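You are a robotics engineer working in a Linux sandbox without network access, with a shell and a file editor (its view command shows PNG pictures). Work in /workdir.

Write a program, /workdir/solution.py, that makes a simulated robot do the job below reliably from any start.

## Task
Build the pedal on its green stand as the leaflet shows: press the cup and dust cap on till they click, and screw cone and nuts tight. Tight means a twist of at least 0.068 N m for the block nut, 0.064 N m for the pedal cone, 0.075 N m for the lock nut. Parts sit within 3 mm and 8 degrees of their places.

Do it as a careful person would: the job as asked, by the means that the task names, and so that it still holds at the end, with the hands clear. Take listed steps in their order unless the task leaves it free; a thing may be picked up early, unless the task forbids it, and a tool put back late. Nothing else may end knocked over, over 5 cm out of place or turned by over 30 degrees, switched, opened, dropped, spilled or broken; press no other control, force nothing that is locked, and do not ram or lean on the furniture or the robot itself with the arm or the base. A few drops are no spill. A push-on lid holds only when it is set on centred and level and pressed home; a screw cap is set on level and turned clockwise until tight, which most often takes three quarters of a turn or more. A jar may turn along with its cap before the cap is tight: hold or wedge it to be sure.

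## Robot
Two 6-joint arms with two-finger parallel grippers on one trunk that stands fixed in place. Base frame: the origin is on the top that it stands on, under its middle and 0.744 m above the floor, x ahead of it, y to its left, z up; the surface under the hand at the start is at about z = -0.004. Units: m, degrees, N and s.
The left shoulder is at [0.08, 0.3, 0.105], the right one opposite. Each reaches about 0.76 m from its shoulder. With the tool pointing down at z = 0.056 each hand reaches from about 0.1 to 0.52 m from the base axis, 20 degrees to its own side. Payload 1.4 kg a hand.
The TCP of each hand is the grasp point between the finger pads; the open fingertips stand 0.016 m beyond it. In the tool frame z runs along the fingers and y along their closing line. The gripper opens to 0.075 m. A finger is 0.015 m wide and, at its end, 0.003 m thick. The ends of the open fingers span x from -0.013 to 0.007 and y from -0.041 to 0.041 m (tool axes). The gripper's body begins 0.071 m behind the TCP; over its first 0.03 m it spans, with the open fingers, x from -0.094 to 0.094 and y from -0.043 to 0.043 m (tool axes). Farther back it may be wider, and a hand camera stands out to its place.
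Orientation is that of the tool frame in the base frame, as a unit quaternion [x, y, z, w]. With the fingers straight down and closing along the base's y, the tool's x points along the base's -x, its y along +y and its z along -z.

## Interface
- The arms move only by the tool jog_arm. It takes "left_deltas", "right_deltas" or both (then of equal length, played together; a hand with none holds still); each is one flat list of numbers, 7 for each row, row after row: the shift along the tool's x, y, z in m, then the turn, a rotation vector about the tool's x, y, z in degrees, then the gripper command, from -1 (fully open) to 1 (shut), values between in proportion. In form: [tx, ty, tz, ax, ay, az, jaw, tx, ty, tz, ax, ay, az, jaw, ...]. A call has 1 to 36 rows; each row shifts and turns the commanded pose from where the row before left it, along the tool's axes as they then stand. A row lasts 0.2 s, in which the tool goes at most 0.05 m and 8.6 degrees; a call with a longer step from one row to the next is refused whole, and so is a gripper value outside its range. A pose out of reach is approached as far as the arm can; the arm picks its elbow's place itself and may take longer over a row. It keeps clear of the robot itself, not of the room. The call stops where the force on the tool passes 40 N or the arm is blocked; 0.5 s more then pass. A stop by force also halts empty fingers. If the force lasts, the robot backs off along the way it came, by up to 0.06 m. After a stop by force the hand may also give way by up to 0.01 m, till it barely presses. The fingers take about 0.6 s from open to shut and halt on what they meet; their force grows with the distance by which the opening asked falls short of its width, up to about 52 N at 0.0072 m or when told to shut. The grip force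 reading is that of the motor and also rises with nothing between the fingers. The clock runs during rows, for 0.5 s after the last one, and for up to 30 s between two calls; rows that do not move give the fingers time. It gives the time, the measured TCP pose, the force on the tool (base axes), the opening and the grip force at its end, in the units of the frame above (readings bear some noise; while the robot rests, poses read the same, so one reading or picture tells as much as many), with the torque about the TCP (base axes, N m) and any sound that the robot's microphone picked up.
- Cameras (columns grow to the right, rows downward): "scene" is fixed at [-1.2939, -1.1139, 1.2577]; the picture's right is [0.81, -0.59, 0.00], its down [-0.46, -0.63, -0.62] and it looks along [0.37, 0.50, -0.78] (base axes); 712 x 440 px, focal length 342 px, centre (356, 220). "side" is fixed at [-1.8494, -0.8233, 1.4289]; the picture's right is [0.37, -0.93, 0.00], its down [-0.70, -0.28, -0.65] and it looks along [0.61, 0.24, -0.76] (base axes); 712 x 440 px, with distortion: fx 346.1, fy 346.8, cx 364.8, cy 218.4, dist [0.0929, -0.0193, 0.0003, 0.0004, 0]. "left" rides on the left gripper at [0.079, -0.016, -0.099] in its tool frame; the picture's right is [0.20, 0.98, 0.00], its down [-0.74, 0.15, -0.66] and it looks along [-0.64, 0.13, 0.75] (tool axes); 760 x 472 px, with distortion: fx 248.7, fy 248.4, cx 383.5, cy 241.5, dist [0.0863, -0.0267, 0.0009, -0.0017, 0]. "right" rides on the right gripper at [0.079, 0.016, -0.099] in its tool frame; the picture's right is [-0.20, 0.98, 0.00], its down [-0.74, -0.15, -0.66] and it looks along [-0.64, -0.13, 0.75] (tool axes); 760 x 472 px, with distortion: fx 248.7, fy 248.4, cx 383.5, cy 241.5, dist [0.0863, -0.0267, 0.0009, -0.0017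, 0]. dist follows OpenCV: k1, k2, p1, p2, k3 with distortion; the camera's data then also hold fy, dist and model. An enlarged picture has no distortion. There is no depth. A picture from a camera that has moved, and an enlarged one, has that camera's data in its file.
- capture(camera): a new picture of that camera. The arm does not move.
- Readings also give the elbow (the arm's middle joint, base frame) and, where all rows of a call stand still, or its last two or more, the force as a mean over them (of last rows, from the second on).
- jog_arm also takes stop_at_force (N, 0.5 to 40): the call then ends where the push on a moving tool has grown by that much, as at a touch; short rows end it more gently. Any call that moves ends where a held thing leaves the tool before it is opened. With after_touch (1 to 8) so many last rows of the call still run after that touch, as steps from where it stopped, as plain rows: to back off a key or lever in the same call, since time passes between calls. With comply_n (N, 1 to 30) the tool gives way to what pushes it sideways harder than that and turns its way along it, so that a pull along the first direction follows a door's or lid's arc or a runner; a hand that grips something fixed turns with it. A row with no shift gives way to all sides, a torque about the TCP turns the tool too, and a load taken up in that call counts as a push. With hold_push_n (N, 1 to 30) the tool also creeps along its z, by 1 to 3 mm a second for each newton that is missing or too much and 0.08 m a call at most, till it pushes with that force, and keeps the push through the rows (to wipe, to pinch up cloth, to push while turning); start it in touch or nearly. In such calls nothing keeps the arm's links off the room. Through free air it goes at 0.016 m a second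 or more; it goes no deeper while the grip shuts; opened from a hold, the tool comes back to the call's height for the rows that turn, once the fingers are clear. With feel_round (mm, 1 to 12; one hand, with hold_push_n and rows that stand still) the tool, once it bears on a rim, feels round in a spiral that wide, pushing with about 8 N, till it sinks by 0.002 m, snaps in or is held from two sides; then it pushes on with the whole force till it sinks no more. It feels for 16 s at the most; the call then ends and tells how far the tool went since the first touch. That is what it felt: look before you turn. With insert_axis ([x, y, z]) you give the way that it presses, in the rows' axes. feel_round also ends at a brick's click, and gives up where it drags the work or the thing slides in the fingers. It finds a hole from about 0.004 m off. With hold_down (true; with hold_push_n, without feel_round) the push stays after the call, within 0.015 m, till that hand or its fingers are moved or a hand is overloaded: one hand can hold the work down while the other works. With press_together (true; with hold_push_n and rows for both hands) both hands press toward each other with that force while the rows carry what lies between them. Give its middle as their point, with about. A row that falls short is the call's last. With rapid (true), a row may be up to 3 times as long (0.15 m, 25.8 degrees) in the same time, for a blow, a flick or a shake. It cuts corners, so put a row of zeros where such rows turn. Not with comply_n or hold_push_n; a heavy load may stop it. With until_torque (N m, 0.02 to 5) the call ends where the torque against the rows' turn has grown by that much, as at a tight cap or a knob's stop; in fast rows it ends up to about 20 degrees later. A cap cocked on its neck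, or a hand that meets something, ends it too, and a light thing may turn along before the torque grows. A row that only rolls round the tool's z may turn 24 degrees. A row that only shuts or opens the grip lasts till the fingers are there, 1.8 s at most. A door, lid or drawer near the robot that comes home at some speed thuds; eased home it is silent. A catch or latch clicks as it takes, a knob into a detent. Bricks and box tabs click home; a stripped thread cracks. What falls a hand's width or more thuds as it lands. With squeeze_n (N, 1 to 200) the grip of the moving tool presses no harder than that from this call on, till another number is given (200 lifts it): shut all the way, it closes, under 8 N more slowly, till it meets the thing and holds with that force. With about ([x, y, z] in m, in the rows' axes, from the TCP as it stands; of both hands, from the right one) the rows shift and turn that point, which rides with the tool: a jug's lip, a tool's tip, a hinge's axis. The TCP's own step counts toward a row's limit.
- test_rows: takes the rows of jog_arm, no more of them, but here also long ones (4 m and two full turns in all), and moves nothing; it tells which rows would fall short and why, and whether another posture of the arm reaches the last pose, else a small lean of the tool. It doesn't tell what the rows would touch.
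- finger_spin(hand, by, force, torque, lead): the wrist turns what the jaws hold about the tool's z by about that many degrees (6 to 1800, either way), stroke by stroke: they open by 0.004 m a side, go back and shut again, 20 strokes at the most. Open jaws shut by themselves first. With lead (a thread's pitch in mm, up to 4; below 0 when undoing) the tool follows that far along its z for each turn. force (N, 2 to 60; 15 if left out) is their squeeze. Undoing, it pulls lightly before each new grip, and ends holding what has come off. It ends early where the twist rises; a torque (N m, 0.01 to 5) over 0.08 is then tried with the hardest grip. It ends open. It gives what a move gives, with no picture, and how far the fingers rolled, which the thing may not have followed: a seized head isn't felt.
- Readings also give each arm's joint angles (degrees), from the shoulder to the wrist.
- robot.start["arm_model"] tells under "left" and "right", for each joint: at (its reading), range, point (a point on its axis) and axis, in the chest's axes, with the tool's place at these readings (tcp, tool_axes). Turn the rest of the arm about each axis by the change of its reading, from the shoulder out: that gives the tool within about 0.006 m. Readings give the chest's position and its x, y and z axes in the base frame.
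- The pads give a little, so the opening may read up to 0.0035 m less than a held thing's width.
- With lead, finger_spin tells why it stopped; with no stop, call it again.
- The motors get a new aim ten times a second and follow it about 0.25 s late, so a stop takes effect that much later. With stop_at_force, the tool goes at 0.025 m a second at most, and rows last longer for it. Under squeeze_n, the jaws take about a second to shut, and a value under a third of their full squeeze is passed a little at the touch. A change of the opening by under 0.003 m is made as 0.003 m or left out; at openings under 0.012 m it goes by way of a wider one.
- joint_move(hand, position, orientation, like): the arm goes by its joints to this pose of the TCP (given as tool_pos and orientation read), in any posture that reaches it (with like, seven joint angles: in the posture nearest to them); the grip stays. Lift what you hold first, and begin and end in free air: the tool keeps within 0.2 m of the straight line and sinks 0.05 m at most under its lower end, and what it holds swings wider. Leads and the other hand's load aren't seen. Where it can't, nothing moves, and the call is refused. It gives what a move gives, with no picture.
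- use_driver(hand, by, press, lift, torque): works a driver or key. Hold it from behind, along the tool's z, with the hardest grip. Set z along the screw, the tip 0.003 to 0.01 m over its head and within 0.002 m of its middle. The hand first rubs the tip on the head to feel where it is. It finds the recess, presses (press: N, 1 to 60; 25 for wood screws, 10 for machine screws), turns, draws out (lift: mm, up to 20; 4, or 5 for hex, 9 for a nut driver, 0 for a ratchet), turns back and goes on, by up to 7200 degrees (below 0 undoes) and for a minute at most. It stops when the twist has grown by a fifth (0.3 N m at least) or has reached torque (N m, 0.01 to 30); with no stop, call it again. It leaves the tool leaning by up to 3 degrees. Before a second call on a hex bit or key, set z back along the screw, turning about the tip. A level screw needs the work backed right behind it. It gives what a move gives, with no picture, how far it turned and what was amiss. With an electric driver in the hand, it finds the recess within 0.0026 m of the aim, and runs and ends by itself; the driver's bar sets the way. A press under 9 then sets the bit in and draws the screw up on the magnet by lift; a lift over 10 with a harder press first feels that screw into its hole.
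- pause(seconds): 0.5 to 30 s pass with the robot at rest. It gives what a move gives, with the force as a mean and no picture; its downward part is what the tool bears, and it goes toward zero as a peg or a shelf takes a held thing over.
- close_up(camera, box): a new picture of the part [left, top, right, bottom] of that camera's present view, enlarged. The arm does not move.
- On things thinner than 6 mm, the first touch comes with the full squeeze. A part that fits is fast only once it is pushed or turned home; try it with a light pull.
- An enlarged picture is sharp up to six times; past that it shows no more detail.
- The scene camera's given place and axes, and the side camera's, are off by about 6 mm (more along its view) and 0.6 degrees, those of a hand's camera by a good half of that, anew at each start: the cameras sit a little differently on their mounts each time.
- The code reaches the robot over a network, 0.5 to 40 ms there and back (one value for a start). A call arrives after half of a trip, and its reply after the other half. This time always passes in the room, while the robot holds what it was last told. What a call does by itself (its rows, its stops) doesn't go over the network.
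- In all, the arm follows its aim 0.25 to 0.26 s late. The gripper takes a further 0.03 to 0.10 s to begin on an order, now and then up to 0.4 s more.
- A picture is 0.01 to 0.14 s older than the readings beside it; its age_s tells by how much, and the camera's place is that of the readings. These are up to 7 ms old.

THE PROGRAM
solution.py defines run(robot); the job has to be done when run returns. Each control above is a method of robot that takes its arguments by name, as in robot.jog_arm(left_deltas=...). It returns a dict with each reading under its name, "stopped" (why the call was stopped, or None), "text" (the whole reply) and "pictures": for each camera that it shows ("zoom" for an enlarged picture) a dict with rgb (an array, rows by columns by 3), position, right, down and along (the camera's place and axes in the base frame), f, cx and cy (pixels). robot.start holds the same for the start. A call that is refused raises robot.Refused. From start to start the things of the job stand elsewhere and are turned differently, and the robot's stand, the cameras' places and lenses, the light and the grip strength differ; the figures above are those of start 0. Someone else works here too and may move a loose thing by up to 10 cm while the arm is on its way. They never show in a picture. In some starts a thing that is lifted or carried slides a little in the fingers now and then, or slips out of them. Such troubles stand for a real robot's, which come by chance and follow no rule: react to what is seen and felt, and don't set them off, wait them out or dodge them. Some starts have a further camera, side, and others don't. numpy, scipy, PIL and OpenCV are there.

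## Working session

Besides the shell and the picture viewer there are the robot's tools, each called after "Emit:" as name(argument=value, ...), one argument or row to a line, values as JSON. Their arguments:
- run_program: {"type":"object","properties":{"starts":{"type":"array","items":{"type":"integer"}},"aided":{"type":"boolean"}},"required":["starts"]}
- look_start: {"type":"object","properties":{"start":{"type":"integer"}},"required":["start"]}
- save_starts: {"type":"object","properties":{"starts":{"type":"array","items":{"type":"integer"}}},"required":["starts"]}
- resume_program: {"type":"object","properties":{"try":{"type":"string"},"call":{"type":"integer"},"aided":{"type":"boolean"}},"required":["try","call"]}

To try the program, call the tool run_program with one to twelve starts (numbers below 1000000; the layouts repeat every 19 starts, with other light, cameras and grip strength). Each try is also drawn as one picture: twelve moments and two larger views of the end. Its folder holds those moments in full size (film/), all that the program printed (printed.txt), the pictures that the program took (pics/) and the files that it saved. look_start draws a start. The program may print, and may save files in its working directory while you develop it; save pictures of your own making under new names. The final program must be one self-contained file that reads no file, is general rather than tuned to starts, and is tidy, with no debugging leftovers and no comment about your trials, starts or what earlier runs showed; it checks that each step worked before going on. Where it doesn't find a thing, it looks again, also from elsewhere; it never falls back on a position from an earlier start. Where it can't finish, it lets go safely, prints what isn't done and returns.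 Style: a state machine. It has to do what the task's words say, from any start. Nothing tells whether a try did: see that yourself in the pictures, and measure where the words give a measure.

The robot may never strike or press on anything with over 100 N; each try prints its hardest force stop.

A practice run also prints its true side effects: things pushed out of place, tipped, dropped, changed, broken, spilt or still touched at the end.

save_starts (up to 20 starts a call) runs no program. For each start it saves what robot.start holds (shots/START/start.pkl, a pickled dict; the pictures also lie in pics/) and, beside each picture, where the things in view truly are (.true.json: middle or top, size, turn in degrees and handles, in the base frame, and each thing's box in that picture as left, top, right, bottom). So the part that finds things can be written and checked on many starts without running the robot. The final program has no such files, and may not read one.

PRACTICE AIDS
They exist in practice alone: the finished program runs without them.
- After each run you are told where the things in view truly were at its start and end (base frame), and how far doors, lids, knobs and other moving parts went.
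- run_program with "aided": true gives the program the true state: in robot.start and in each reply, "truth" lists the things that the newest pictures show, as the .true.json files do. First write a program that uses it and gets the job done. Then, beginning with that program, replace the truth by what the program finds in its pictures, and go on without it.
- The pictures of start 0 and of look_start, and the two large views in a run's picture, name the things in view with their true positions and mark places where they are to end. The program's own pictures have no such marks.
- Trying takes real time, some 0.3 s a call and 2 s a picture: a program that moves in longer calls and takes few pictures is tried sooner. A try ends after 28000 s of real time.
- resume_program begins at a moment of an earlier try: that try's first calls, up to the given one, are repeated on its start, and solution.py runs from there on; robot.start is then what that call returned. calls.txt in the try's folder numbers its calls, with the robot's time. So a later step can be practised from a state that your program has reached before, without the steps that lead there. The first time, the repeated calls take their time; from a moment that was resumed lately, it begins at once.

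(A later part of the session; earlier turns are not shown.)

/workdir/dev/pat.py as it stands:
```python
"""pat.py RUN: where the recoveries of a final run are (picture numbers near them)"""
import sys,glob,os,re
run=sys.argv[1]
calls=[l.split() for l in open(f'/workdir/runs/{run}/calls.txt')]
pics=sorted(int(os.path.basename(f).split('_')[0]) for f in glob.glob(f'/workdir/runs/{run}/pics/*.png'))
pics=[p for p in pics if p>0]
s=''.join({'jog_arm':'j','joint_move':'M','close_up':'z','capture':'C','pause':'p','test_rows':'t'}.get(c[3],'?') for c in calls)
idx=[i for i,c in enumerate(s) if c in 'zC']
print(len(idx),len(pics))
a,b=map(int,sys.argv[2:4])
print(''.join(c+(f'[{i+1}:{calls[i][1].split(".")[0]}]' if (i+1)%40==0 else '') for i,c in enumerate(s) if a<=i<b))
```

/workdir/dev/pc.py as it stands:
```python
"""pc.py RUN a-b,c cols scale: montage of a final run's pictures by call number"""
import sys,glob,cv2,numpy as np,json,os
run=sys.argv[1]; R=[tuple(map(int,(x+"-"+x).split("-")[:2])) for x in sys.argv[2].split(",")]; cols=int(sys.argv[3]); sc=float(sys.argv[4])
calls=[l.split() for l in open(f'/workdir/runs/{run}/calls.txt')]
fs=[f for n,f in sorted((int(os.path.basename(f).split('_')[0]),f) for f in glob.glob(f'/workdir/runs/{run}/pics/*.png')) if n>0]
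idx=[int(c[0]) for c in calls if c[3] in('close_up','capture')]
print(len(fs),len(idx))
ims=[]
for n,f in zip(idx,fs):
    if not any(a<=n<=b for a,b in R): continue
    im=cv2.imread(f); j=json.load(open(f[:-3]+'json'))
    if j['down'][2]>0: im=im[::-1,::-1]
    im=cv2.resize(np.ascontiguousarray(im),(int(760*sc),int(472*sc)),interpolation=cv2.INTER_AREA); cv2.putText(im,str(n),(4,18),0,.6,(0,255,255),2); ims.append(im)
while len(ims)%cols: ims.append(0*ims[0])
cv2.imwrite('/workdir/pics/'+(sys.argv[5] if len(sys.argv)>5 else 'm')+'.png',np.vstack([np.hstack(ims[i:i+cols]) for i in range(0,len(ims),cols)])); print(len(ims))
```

View /workdir/pics/a.png

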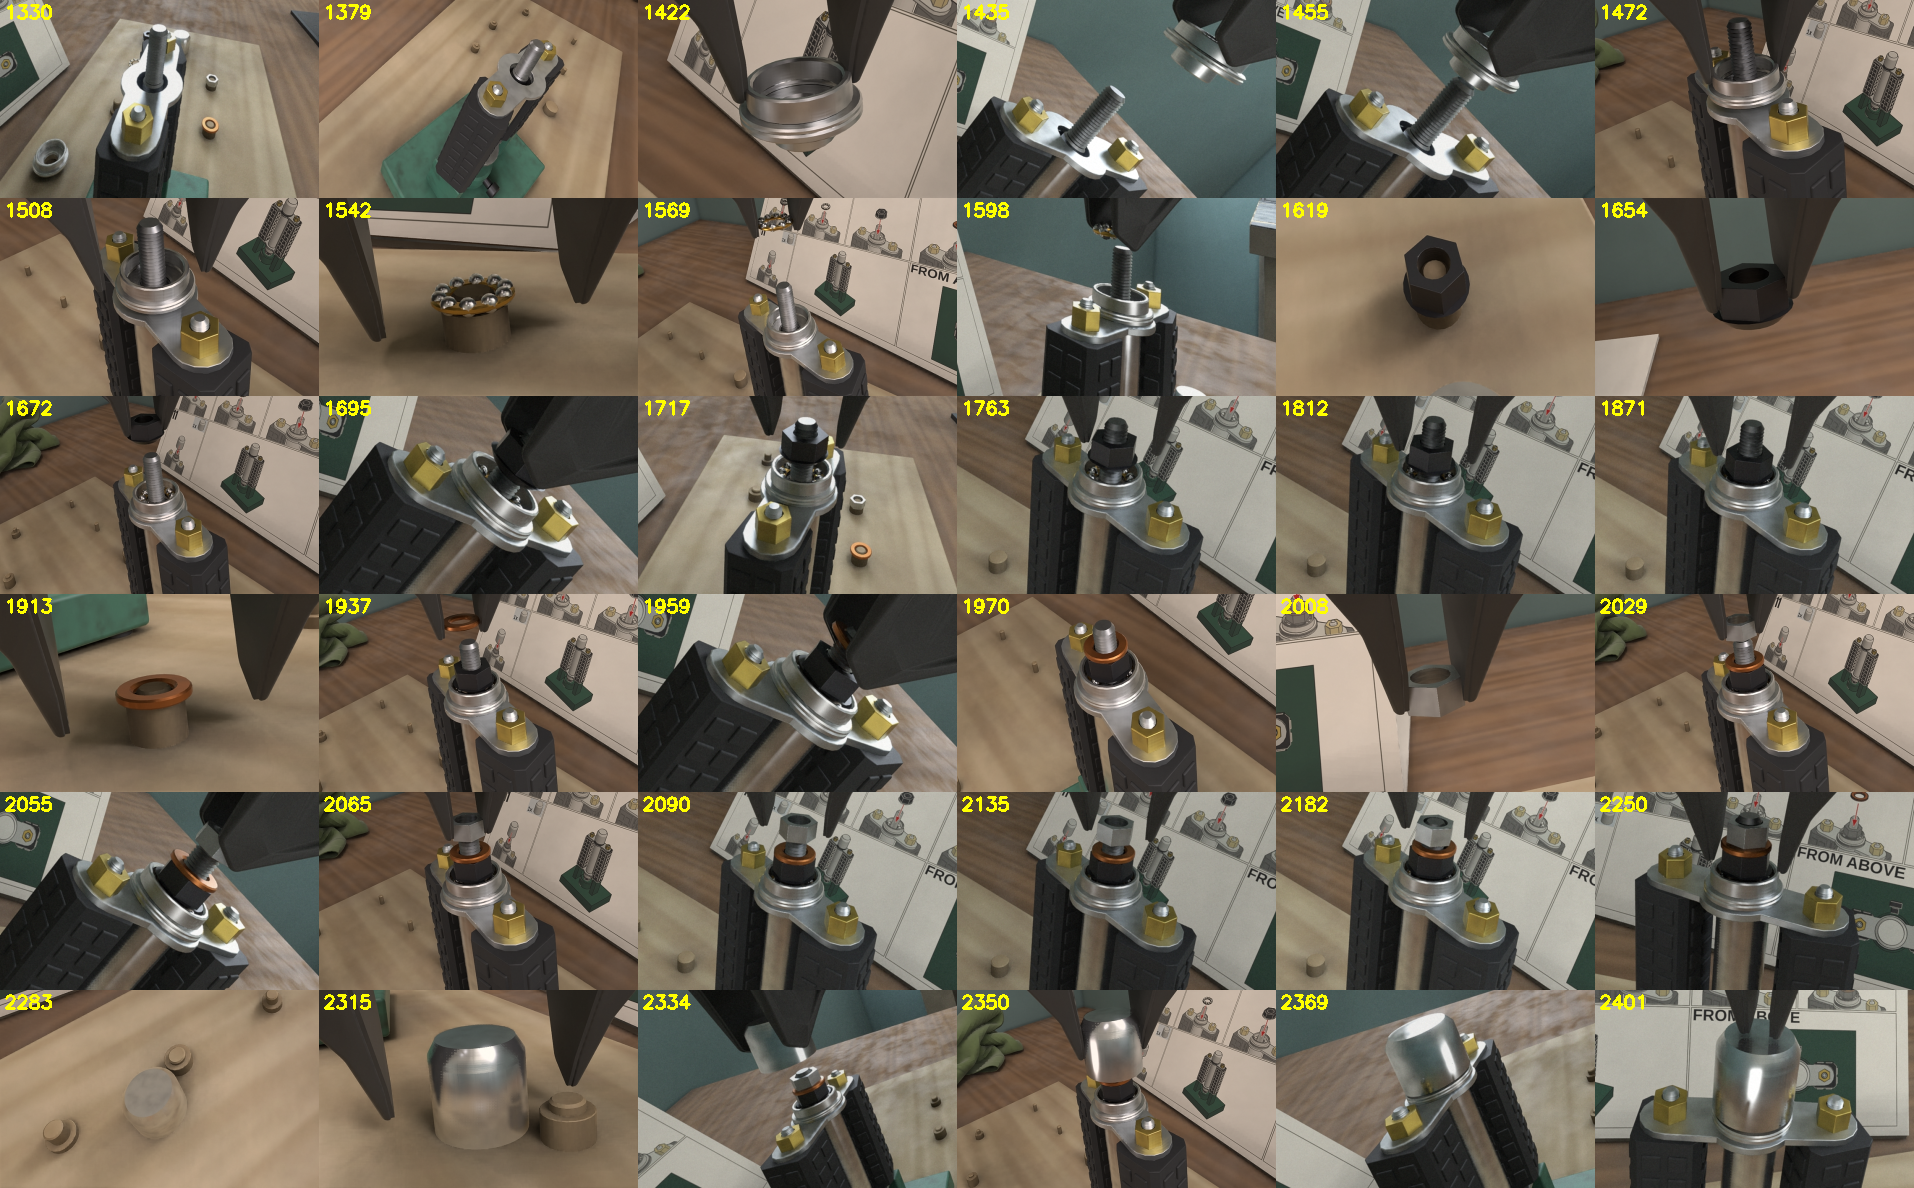

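View /workdir/pics/c.png

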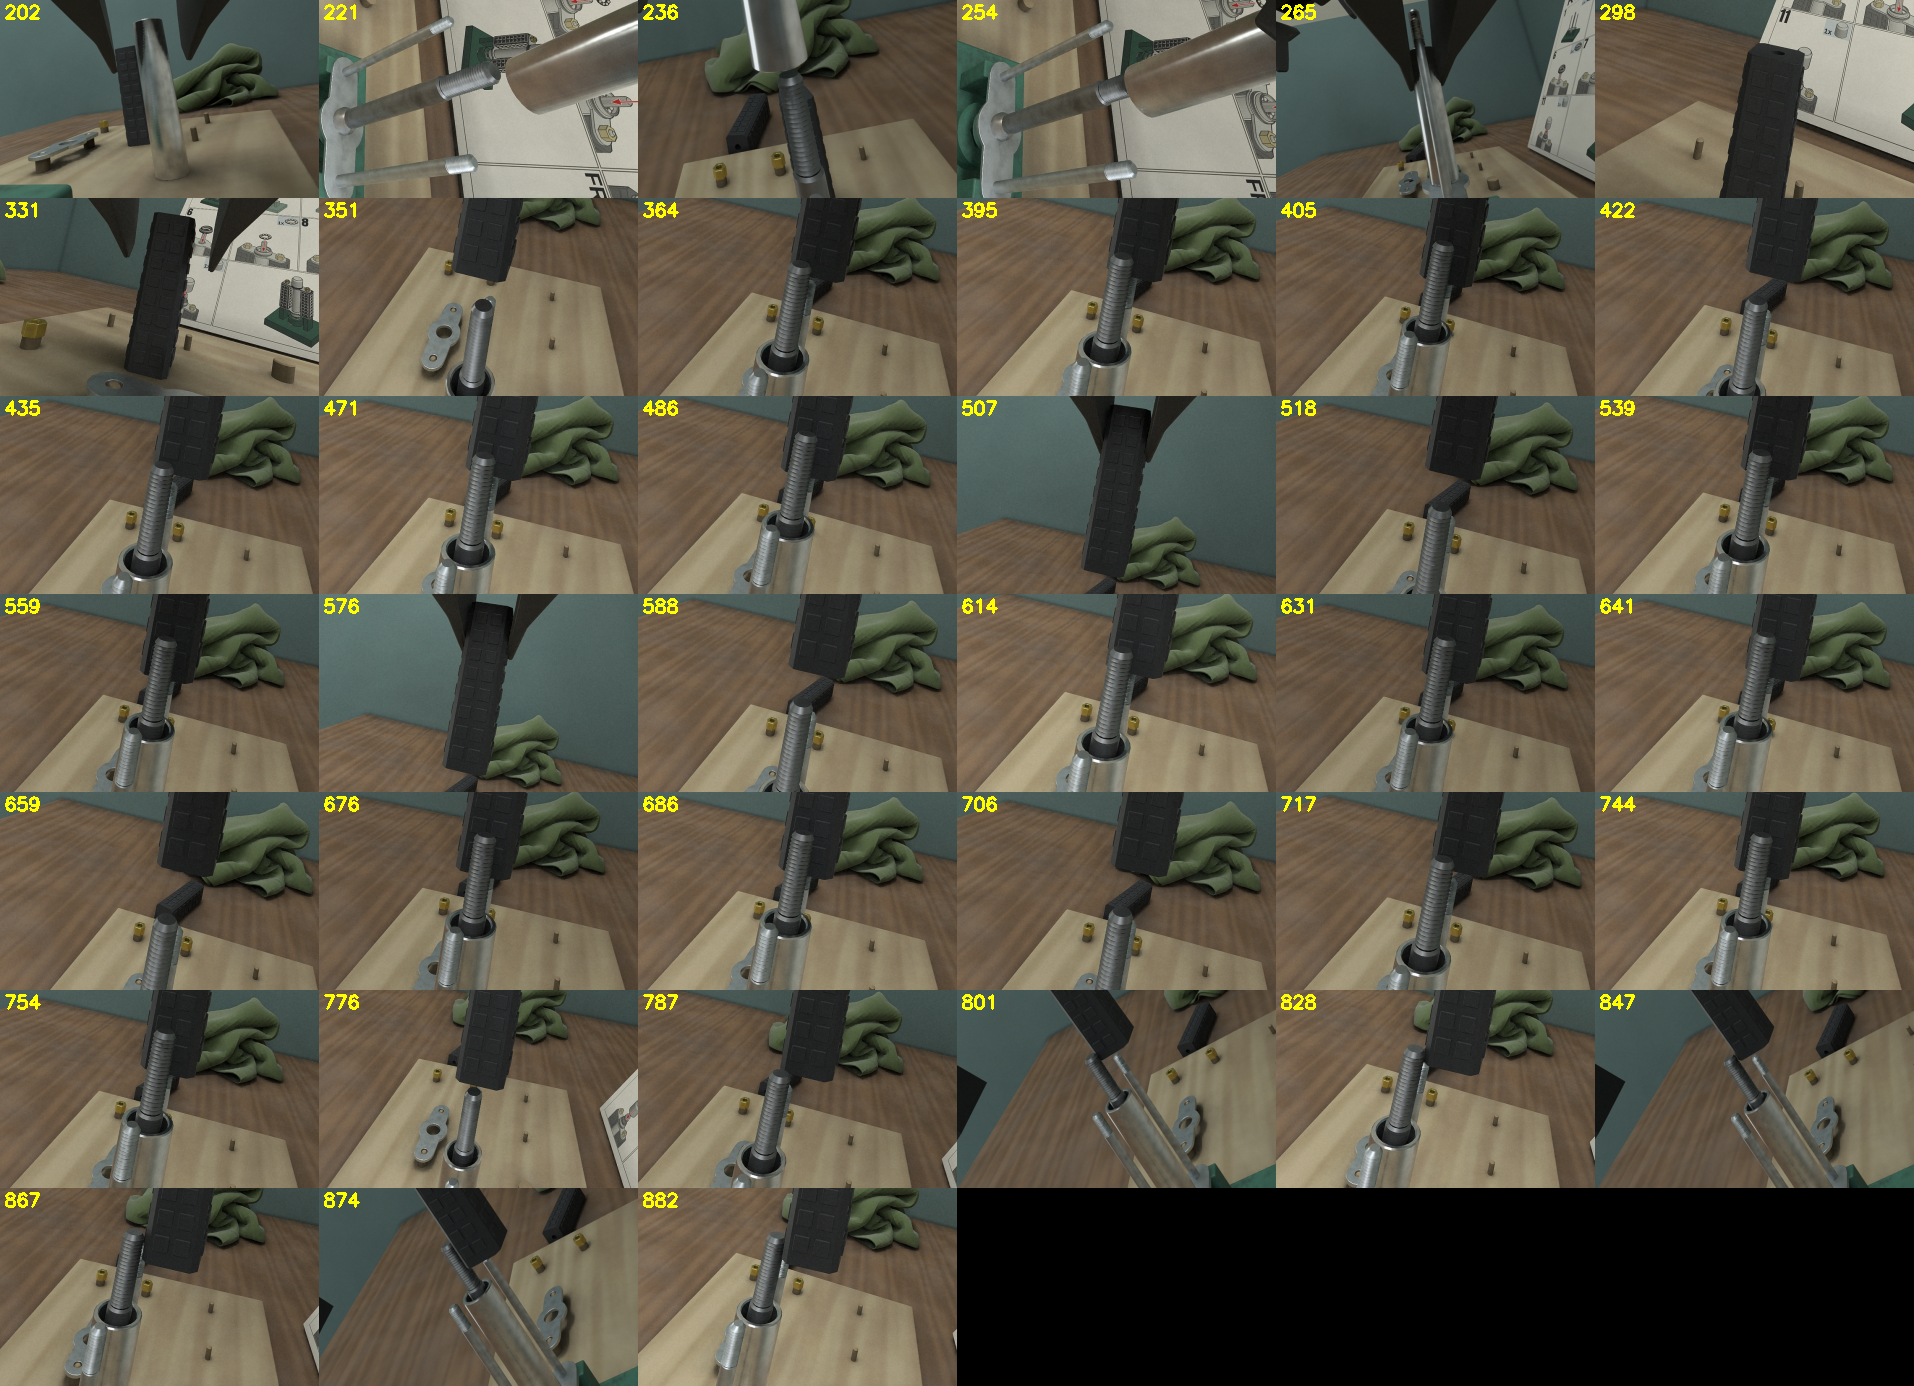

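```bash
cd /workdir; python3 dev/pc.py 046_start265 2175-2282,2395-2424 5 0.5 a;  python3 dev/pat.py 046_start265 2160 2424; ls runs/046_start265/film
```

```text
594 594
20
594 594
jjzjjjjjjzjjjjjzjjjjjzjjjjjjzjjjjjjjjjjj[2200:3139]zjjjjjjjjjjzjjjjjjjjjjjzjjjjjjjjjjjjzjjj[2240:3198]jjjppjjzjzjjjppjjjtjztjjtjzjtjzzpjpjjjtj[2280:3264]Czzztjzjtjztjzjjjjjjzjjjjjjzjjjjjjzjjjzz[2320:3309]tjzzjtjzztjjjzztjjjjjjzzjzzjzzjjjjjjjjzz[2360:3351]jzzjzzjjzztjjtjztjjztjjzpzjjjjjjjzjjjjjj[2400:3397]zjjjjjjjjjjtjzpjpjpjpjtj
00_0s.png
01_84s.png
02_182s.png
03_297s.png
04_577s.png
05_882s.png
06_1207s.png
07_1647s.png
08_2253s.png
09_2630s.png
10_3073s.png
11_3434s.png
```

View /workdir/pics/a.png

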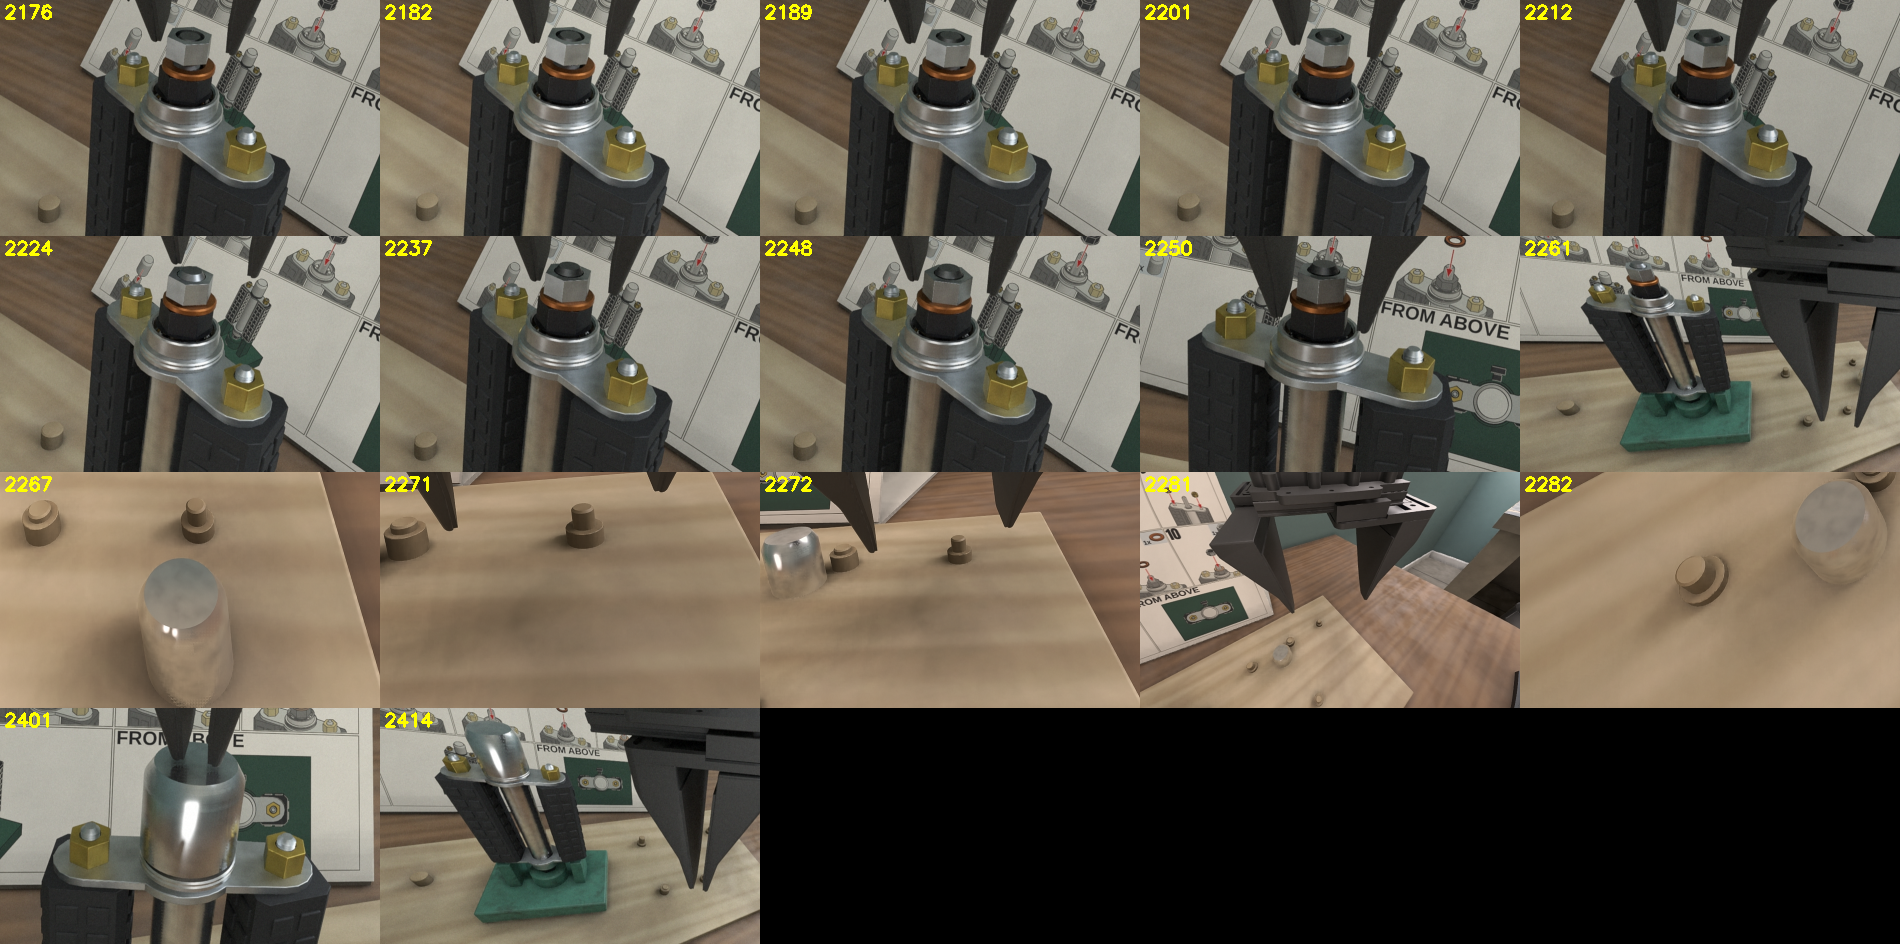

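```bash
cd /workdir; python3 dev/pc.py 046_start265 2319-2401 6 0.42 a
```

```text
594 594
30
```

View /workdir/pics/a.png

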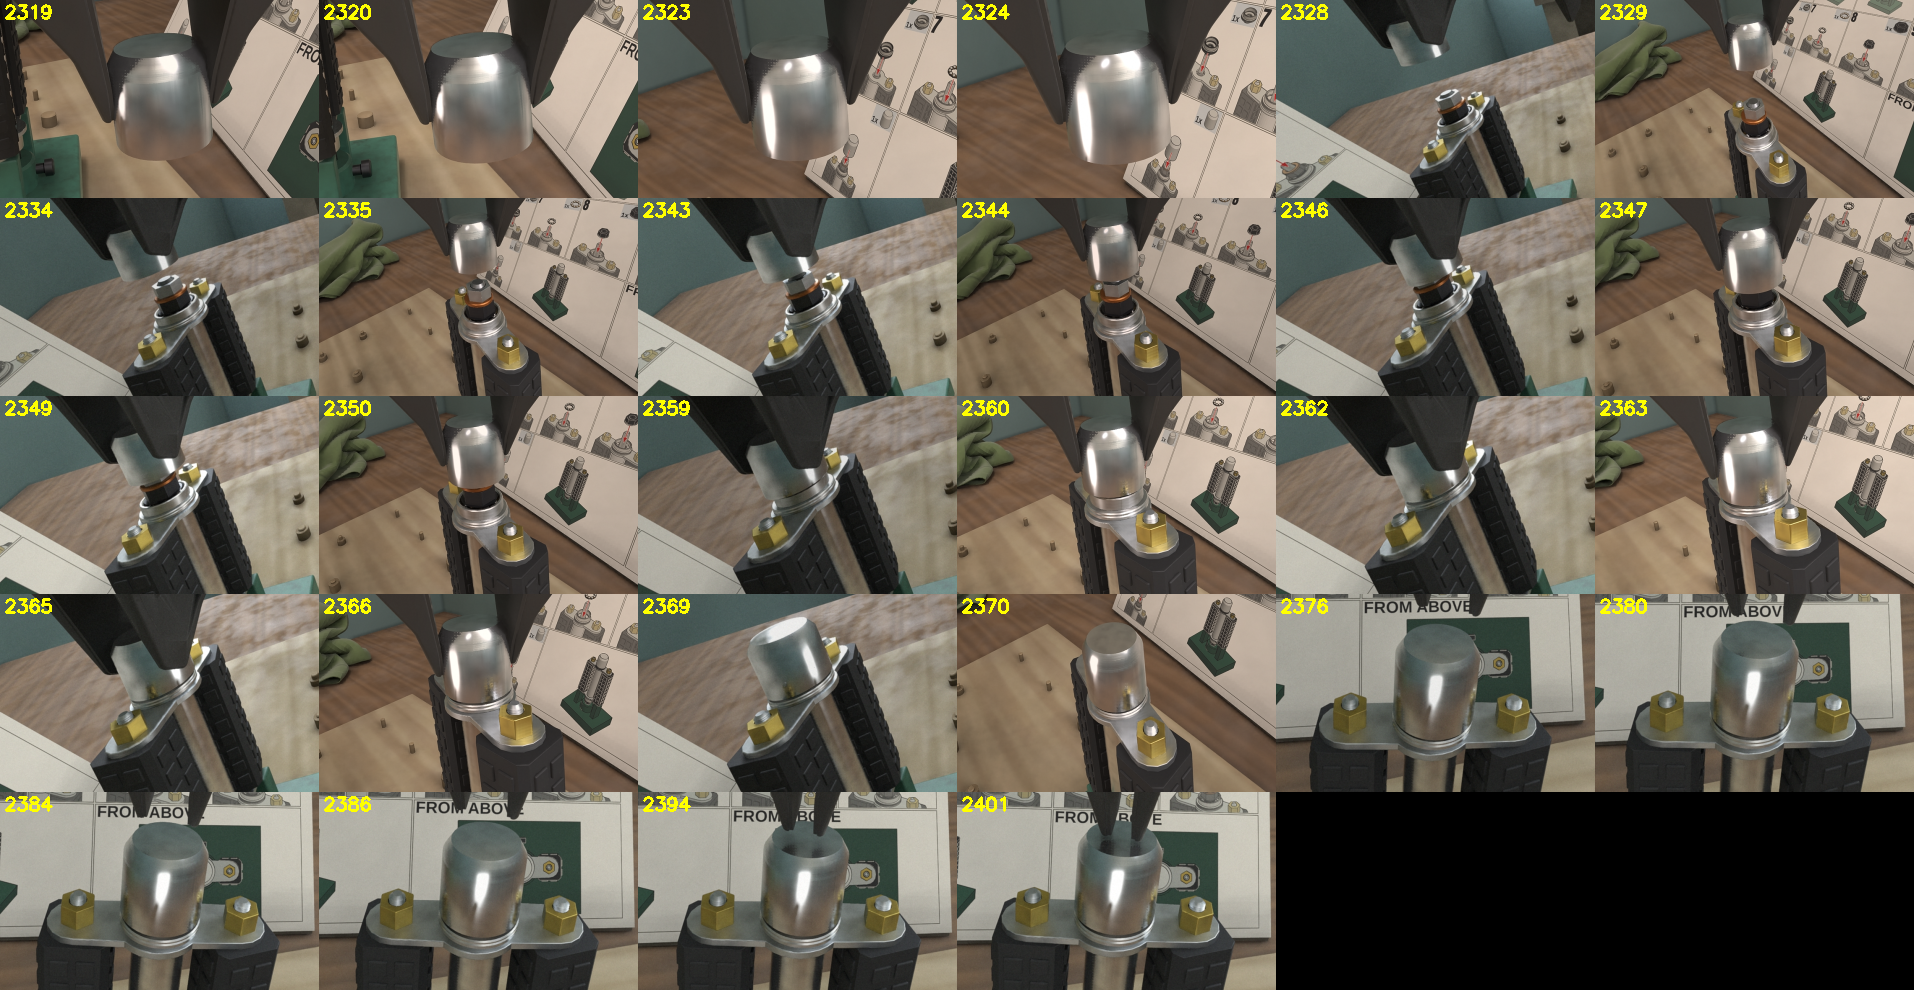

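```bash
cd /workdir; python3 dev/pc.py 046_start265 2029,2261-2320,2329 5 0.5 a; cat src/h_cell.py
```

```text
594 594
20
from g_find import *


# ---------------------------------------------------------------- the workplace

class Cell:
    """Both arms and all that they must keep clear of. Poses are in a frame whose origin is under the stand."""
    BERTH = 20 * MM
    STAND_POINTS = np.array([(0, 0, 165), (55, 40, 19), (55, -40, 19), (-55, 40, 19), (-55, -40, 19)]) * MM
    POSTURE_RANGE = (-25, -30, 40, 10, 45, -100), (100, 60, 140, 85, 135, 100)

    def __init__(self, robot):
        self.arms = [Arm(robot, "left"), Arm(robot, "right")]
        self.arms[0].twin, self.arms[1].twin = self.arms[::-1]
        self.board = HERE
        self.backdrop = []
        self.parts = [Part(step.kind) for step in STEPS]
        self.random = np.random.default_rng(0)
        self.postures = self.random.uniform(*self.POSTURE_RANGE, (12000, 6)) * DEG
        self.setbacks = 0
        self._hands = {}

    @property
    def floor(self):
        return [(TABLE, self.board), (BOARD, self.board)]

    @property
    def trunk_axes(self):
        return rotation(EZ * (heading(self.arms[0].foot - self.arms[1].foot) - np.pi / 2))

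    @property
    def furniture(self):
        """The leaflet, the wall behind it, and the robot's pole, which stands between the arms' feet."""
        pole = np.mean([arm.foot - self.trunk_axes @ arm.told.points[0] for arm in self.arms], axis=0)
        return [*self.backdrop, (POLE, pose(pole, self.trunk_axes))]

    @property
    def plinths(self):
        return [(PLINTH, pose(arm.foot, self.trunk_axes)) for arm in self.arms]

    def peg(self, step):
        return self.board @ pose(np.array(step.peg) * MM)

    def inward(self, points):
        """How far inside the board's rim the points lie."""
        return (BOARD_HALF - np.abs(apply(inverse(self.board), points)[..., :2])).min(axis=-1)

    def ground(self, part):
        """Raises a part that seems to have sunk into the board or the table."""
        corners = apply(part.frame, part.shape.corners)
        sunk = np.where(self.inward(corners) > 6 * MM, 0, TABLE_LEVEL) - corners[:, 2]
        part.frame = shifted(part.frame, max(0.0, sunk.max()) * EZ)

    def small_things(self, without=()):
        """The stand, the parts that no hand holds, and the bare pegs."""
        lying = [part for part in self.parts if part.frame is not None and part.holder is None]
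        pegs = [pose(self.peg(step)[:3, 3] * (1, 1, 0)) for step in STEPS]
        return [(STAND, HERE), *((part.shape, part.frame) for part in lying if part not in without),
                *((PEG, peg) for peg in pegs if all(norm(part.frame[:2, 3] - peg[:2, 3]) > 12 * MM for part in lying))]

    def things(self, without=()):
        return self.floor + self.furniture + self.small_things(without)

    def heard(self, *words):
        return any(word in sound for arm in self.arms for sound in arm.sounds for word in words)

    def hush(self):
        for arm in self.arms:
            arm.sounds.clear()

    def hands(self, arm):
        """The hand's pose in each of the sample postures."""
        if arm not in self._hands:
            self._hands[arm] = np.array([arm.real.forward(angles) for angles in self.postures])
        return self._hands[arm]

    def room(self, arm, angles, enough, also=()):
        """The room, up to enough, that an arm has to the known things, and over the height of any loose thing."""
        frame, links = arm.real.forward(angles), arm.link_bodies(angles)
        hand = arm.hand_bodies(frame, arm.width) + arm.load(frame)
        obstacles = [*self.things(), *arm.twin.bodies(), *also]
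        half = clearance(links, obstacles, arm.told_gap(angles, arm.twin.angles, enough / 2))
        return np.array([clearance(hand, [*obstacles, links[0]], 2 * half), clearance(hand, [(CLUTTER, HERE)], enough)])

    def passable(self, arm, route):
        ends = [(angles, self.room(arm, angles, self.BERTH)) for angles in (route[0], route[-1])]
        for angles in self.random.permutation(stepped(route, 15 * MM)):
            needed = np.min([room - 2 * MM + 0.06 * sweep(angles - at) for at, room in ends], axis=0)
            if (self.room(arm, angles, self.BERTH) < np.minimum(needed, self.BERTH)).any():
                return False
        return True

    def routes(self, arm, goal):
        """Ways through joint space to goal: the shorter ones first, or after a setback the higher."""
        def rising(angles, lift, share, scatter=0.0):
            lifted = angles - np.eye(6)[1] * lift * DEG
            raised = lifted + share * np.r_[0, (arm.HIGH - lifted)[1:]]
            return [angles, lifted, raised + self.random.normal(0, scatter, 6)]

        shares = [(0, 0), (0.25, 0), (0, 0.25), (0.25, 0.25), (0.6, 0.25), (0.25, 0.6), (0.6, 0.6), (1, 1)]
        for (first, second), lift in itertools.product(shares[::-1] if self.setbacks % 2 else shares, (0, 6)):
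            yield rising(arm.angles, lift, first) + rising(goal, lift, second)[::-1]
        for _ in range(200):
            out, back = (rising(end, self.random.uniform(0, 8), self.random.random(), 10 * DEG)
                         for end in (arm.angles, goal))
            if all(arm.real.margin(angles) > arm.LIMIT_MARGIN for angles in (out[-1], back[-1])):
                yield out + back[::-1]

    def go_to_any(self, arm, goals):
        """Takes the arm to the first of a few goals to which there is a free way, and tells whether there was one."""
        for goal in itertools.islice(goals, 6):
            for route in itertools.islice((route for route in self.routes(arm, goal) if self.passable(arm, route)), 5):
                path = stepped(route, 45 * MM)
                if arm.allows(path):
                    arm.take_bearings()
                    arm.slack = np.zeros(6)
                    arm.drive(path)
                    arm.take_bearings()
                    return True
        return False

    def travel(self, arm, goal):
        if not self.go_to_any(arm, [goal]):
            raise Setback(f"the {arm.side} arm has no free way")

    def make_room(self, descent, swing=0.0):
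        """Parks the other arm out of the way of a descent, and of a swing of the hand to either side at its end."""
        hands = [turned(descent.hand, EZ * side * swing, descent.place[:3, 3]) for side in (-1, 1)]
        ends = [descent.arm.reach(hand, descent.below) for hand in hands]
        self.park(descent.arm.twin, [descent.above, descent.below, *(angles for angles in ends if angles is not None)])

    def enter(self, descent):
        """Takes an arm to the start of a descent, and notes that as its way out."""
        arm = descent.arm
        self.travel(arm, descent.above)
        arm.way_out = descent.way, arm.hand[:3, 3]

    def viewpoints(self, arm, points, cost, blockers, berth=1.5 * BERTH, also=()):
        """Free postures from which the arm's camera sees the points, by the cost of the camera's offset from them."""
        cameras = self.hands(arm) @ arm.mount
        offsets = cameras[:, :3, 3] - np.mean(points, axis=0)
        x, y, z = np.einsum("ijk,ij->ki", cameras[:, :3, :3], -offsets)
        ahead = np.nonzero((np.abs(x) < 0.75 * z) & (y > -0.7 * z) & (y < 0.1 * z))[0]
        for angles in self.postures[ahead[np.argsort(cost(offsets[ahead], self.postures[ahead]))]]:
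            if arm.camera(arm.real.forward(angles), blockers).sees(points, 15).all() \
                    and self.room(arm, angles, berth, also).min() >= berth:
                yield angles

    def look(self, arm, points=None, without=(), **options):
        """A picture in which all but the shapes and parts in without count as standing in the way."""
        blockers = [body for body in self.things(without) + self.plinths + arm.twin.bodies() if body[0] not in without]
        return arm.look(points, blockers, **options)

    # getting to know the place

    def raise_arm(self, arm):
        """Puts an arm up, slowly, since nothing around it has been seen yet. Tells whether it came up freely."""
        self._hands.clear()
        arm.real, high = arm.told, np.r_[np.clip(arm.angles[0], 0, arm.PARKED[0]), arm.HIGH[1:]]
        if arm.command(stepped([arm.aim, high], 10 * MM)):
            return False
        arm.take_bearings()
        return True

    def glances(self, arm):
        """Pictures from high up, turning farther toward the middle each time."""
        for swing, roll in ((15, -45), (40, 0), (45, -40), (70, 0), (10, 0)):
            whim = self.random.uniform(-3, 3, 6) * (2, 1, 1, 0, 2, 3) * min(self.setbacks, 2)
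            arm.drive([arm.HIGH + (whim + (swing, 0, 0, 0, 0, roll)) * DEG])
            yield arm.look()

    def find_board(self):
        """Sets the board's frame, with y toward the leaflet, and places both arms in it."""
        half_turn, board = pose(axes=rotation(EZ * np.pi)), None
        for arm in self.arms:
            seen = []
            for view in self.glances(arm):
                fit = find_stand(view)
                if fit.score > 0.48:
                    stand = fit_edges([view], [(STAND, HERE), (BOARD, HERE)], fit.frame, spread(20 * MM, 6 * DEG)).frame
                    board = levelled(stand) if board is None else board
                    stand = stand if stand[:3, 0] @ board[:3, 0] > 0 else stand @ half_turn
                    seen.append((arm.angles, view.moved(inverse(stand))))
                if len(seen) == 2:
                    break
            if not seen:
                raise Setback(f"the {arm.side} camera does not find the stand")
            if arm is self.arms[0]:
                leaflet = find_leaflet([view for _, view in seen])
                if leaflet.score < 0.4:
                    raise Setback("the leaflet is not found")
                turn = HERE if leaflet.frame[1, 3] > 0 else half_turn
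                board, seen = board @ turn, [(angles, view.moved(turn)) for angles, view in seen]
                self.backdrop = [(LEAFLET, turn @ leaflet.frame), (WALL, HERE)]
            arm.drawn, arm.sightings = arm.told.bent(np.zeros((7, 6)), inverse(board)), []
            for angles, view in seen:
                arm.learn(angles, view.frame, np.linalg.inv(spread(3 * MM, 0.4 * DEG)))
            arm.drive([arm.PARKED])

    def sight_stand(self, arm, reach):
        """A picture of the stand, which may show up to the angle reach off its place, and the stand's fit in it."""
        built = [part for part in self.parts if part.step and part.kind in (BLOCK, PLATE)]
        view = self.look(arm, STAND.corners, [STAND, BOARD, TABLE, *built], border=reach * arm.lens["f"])
        guesses = [turned(HERE, unit(STAND.middle - view.eye) * roll, STAND.middle)
                   for roll in np.linspace(-reach, reach, 5)]
        bodies = [(STAND, HERE), *((part.shape, part.frame) for part in built)]
        fit = best_fit(view, bodies, guesses, reach * view.focal[0], lambda f: spread(50 * MM, 20 * DEG))
        trace("  sight", view.n, arm.side, round(fit.score, 2), (difference(inverse(fit.frame) @ arm.hand, arm.hand) / np.repeat([MM, DEG], 3)).round(1))  # DEV
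        return view, fit

    def follow_stand(self):
        """Looks whether the stand has moved on the board, and takes the frame of all poses along with it."""
        def cost(offsets, postures):
            known = np.min([np.linalg.norm(postures - angles, axis=1) for angles, _, _ in arm.sightings], axis=0)
            away = np.linalg.norm(postures - arm.angles, axis=1)
            return 8 * np.abs(np.linalg.norm(offsets, axis=1) - 0.25) + known + 0.35 * away

        arm = min(self.arms, key=lambda arm: (arm.part is not None, norm(arm.hand[:2, 3])))
        self.park(arm.twin)
        for attempt in range(3):
            postures = self.viewpoints(arm, self.STAND_POINTS, cost, self.furniture + arm.twin.bodies())
            if not self.go_to_any(arm, itertools.islice(postures, attempt, None)):
                return
            near = self.sight_stand(arm, 5 * DEG)[1]
            fit = near if near.score > 0.4 else find_stand(arm.look())
            moved = pose(apply(fit.frame, 0.1 * EZ) * (1, 1, 0), rotation(EZ * wrap(heading(fit.frame[:3, 0]), np.pi)))
            trace("  stand moved", fit.score, difference(moved, HERE) / np.repeat([MM, DEG], 3))  # DEV
            if fit.score > 0.4 and norm(difference(moved, HERE) / np.repeat([2.5 * MM, 0.7 * DEG], 3)) > 1:
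                self.move_frame(inverse(moved))
            elif fit is near:
                return

    def move_frame(self, change):
        self.board, self.backdrop = change @ self.board, placed(self.backdrop, change)
        for part in self.parts:
            if part.frame is not None and not (part.step or part.holder):
                part.frame = change @ part.frame
        for arm in self.arms:
            arm.drawn = arm.drawn.bent(np.zeros((7, 6)), change)
            arm.sightings = [(angles, change @ camera, covariance) for angles, camera, covariance in arm.sightings]
            arm.recalibrate()
        self._hands.clear()

    def calibrate(self, arm):
        """Views the stand from postures that differ as much as they can."""
        def cost(offsets, postures):
            novelty = np.min([np.linalg.norm(postures - angles, axis=1) for angles, _, _ in arm.sightings], axis=0)
            away = np.linalg.norm(postures - arm.angles, axis=1)
            return 8 * np.abs(np.linalg.norm(offsets, axis=1) - distance) - np.minimum(novelty, 1.2) + 0.35 * away

        for distance in np.r_[0.36, 0.33, 0.3, [0.25] * 8]:
            berth = self.BERTH * np.interp(len(arm.sightings), (2, 6), (3.5, 1.5))
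            blockers = self.furniture + arm.twin.bodies()
            if self.go_to_any(arm, self.viewpoints(arm, self.STAND_POINTS, cost, blockers, berth)):
                view, fit = self.sight_stand(arm, np.interp(len(arm.sightings), (2, 6), (7, 3)) * DEG)
                if fit.score > 0.48:
                    carry = lever(-view.eye)
                    arm.learn(arm.angles, inverse(fit.frame) @ view.frame, carry.T @ fit.info @ carry)
        mount = find_mount(arm)
        if len(arm.sightings) < 9 or mount is None:
            raise Setback(f"the {arm.side} arm's camera has not seen enough")
        arm.mount = mount
        arm.recalibrate()
        del self._hands[arm]

    def park(self, arm, twin_postures=()):
        """Puts an arm up, and swings it aside if the other arm needs the room, now or in a posture to come."""
        worker = [body for angles in (arm.twin.angles, *twin_postures) for body in arm.twin.bodies(angles)]
        goals = [np.r_[swing * DEG, arm.PARKED[1:]] for swing in (0, -25, -50, 45, 70)]
        goals = [goal for goal in goals if clearance(arm.bodies(goal), self.furniture, 50 * MM) >= 50 * MM]
        goals = sorted([arm.PARKED, *goals], key=lambda goal: -clearance(arm.bodies(goal), worker, 80 * MM))
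        if sweep(arm.angles - goals[0]) > 50 * MM and not self.go_to_any(arm, goals):
            raise Setback(f"the {arm.side} arm has no free way")
```

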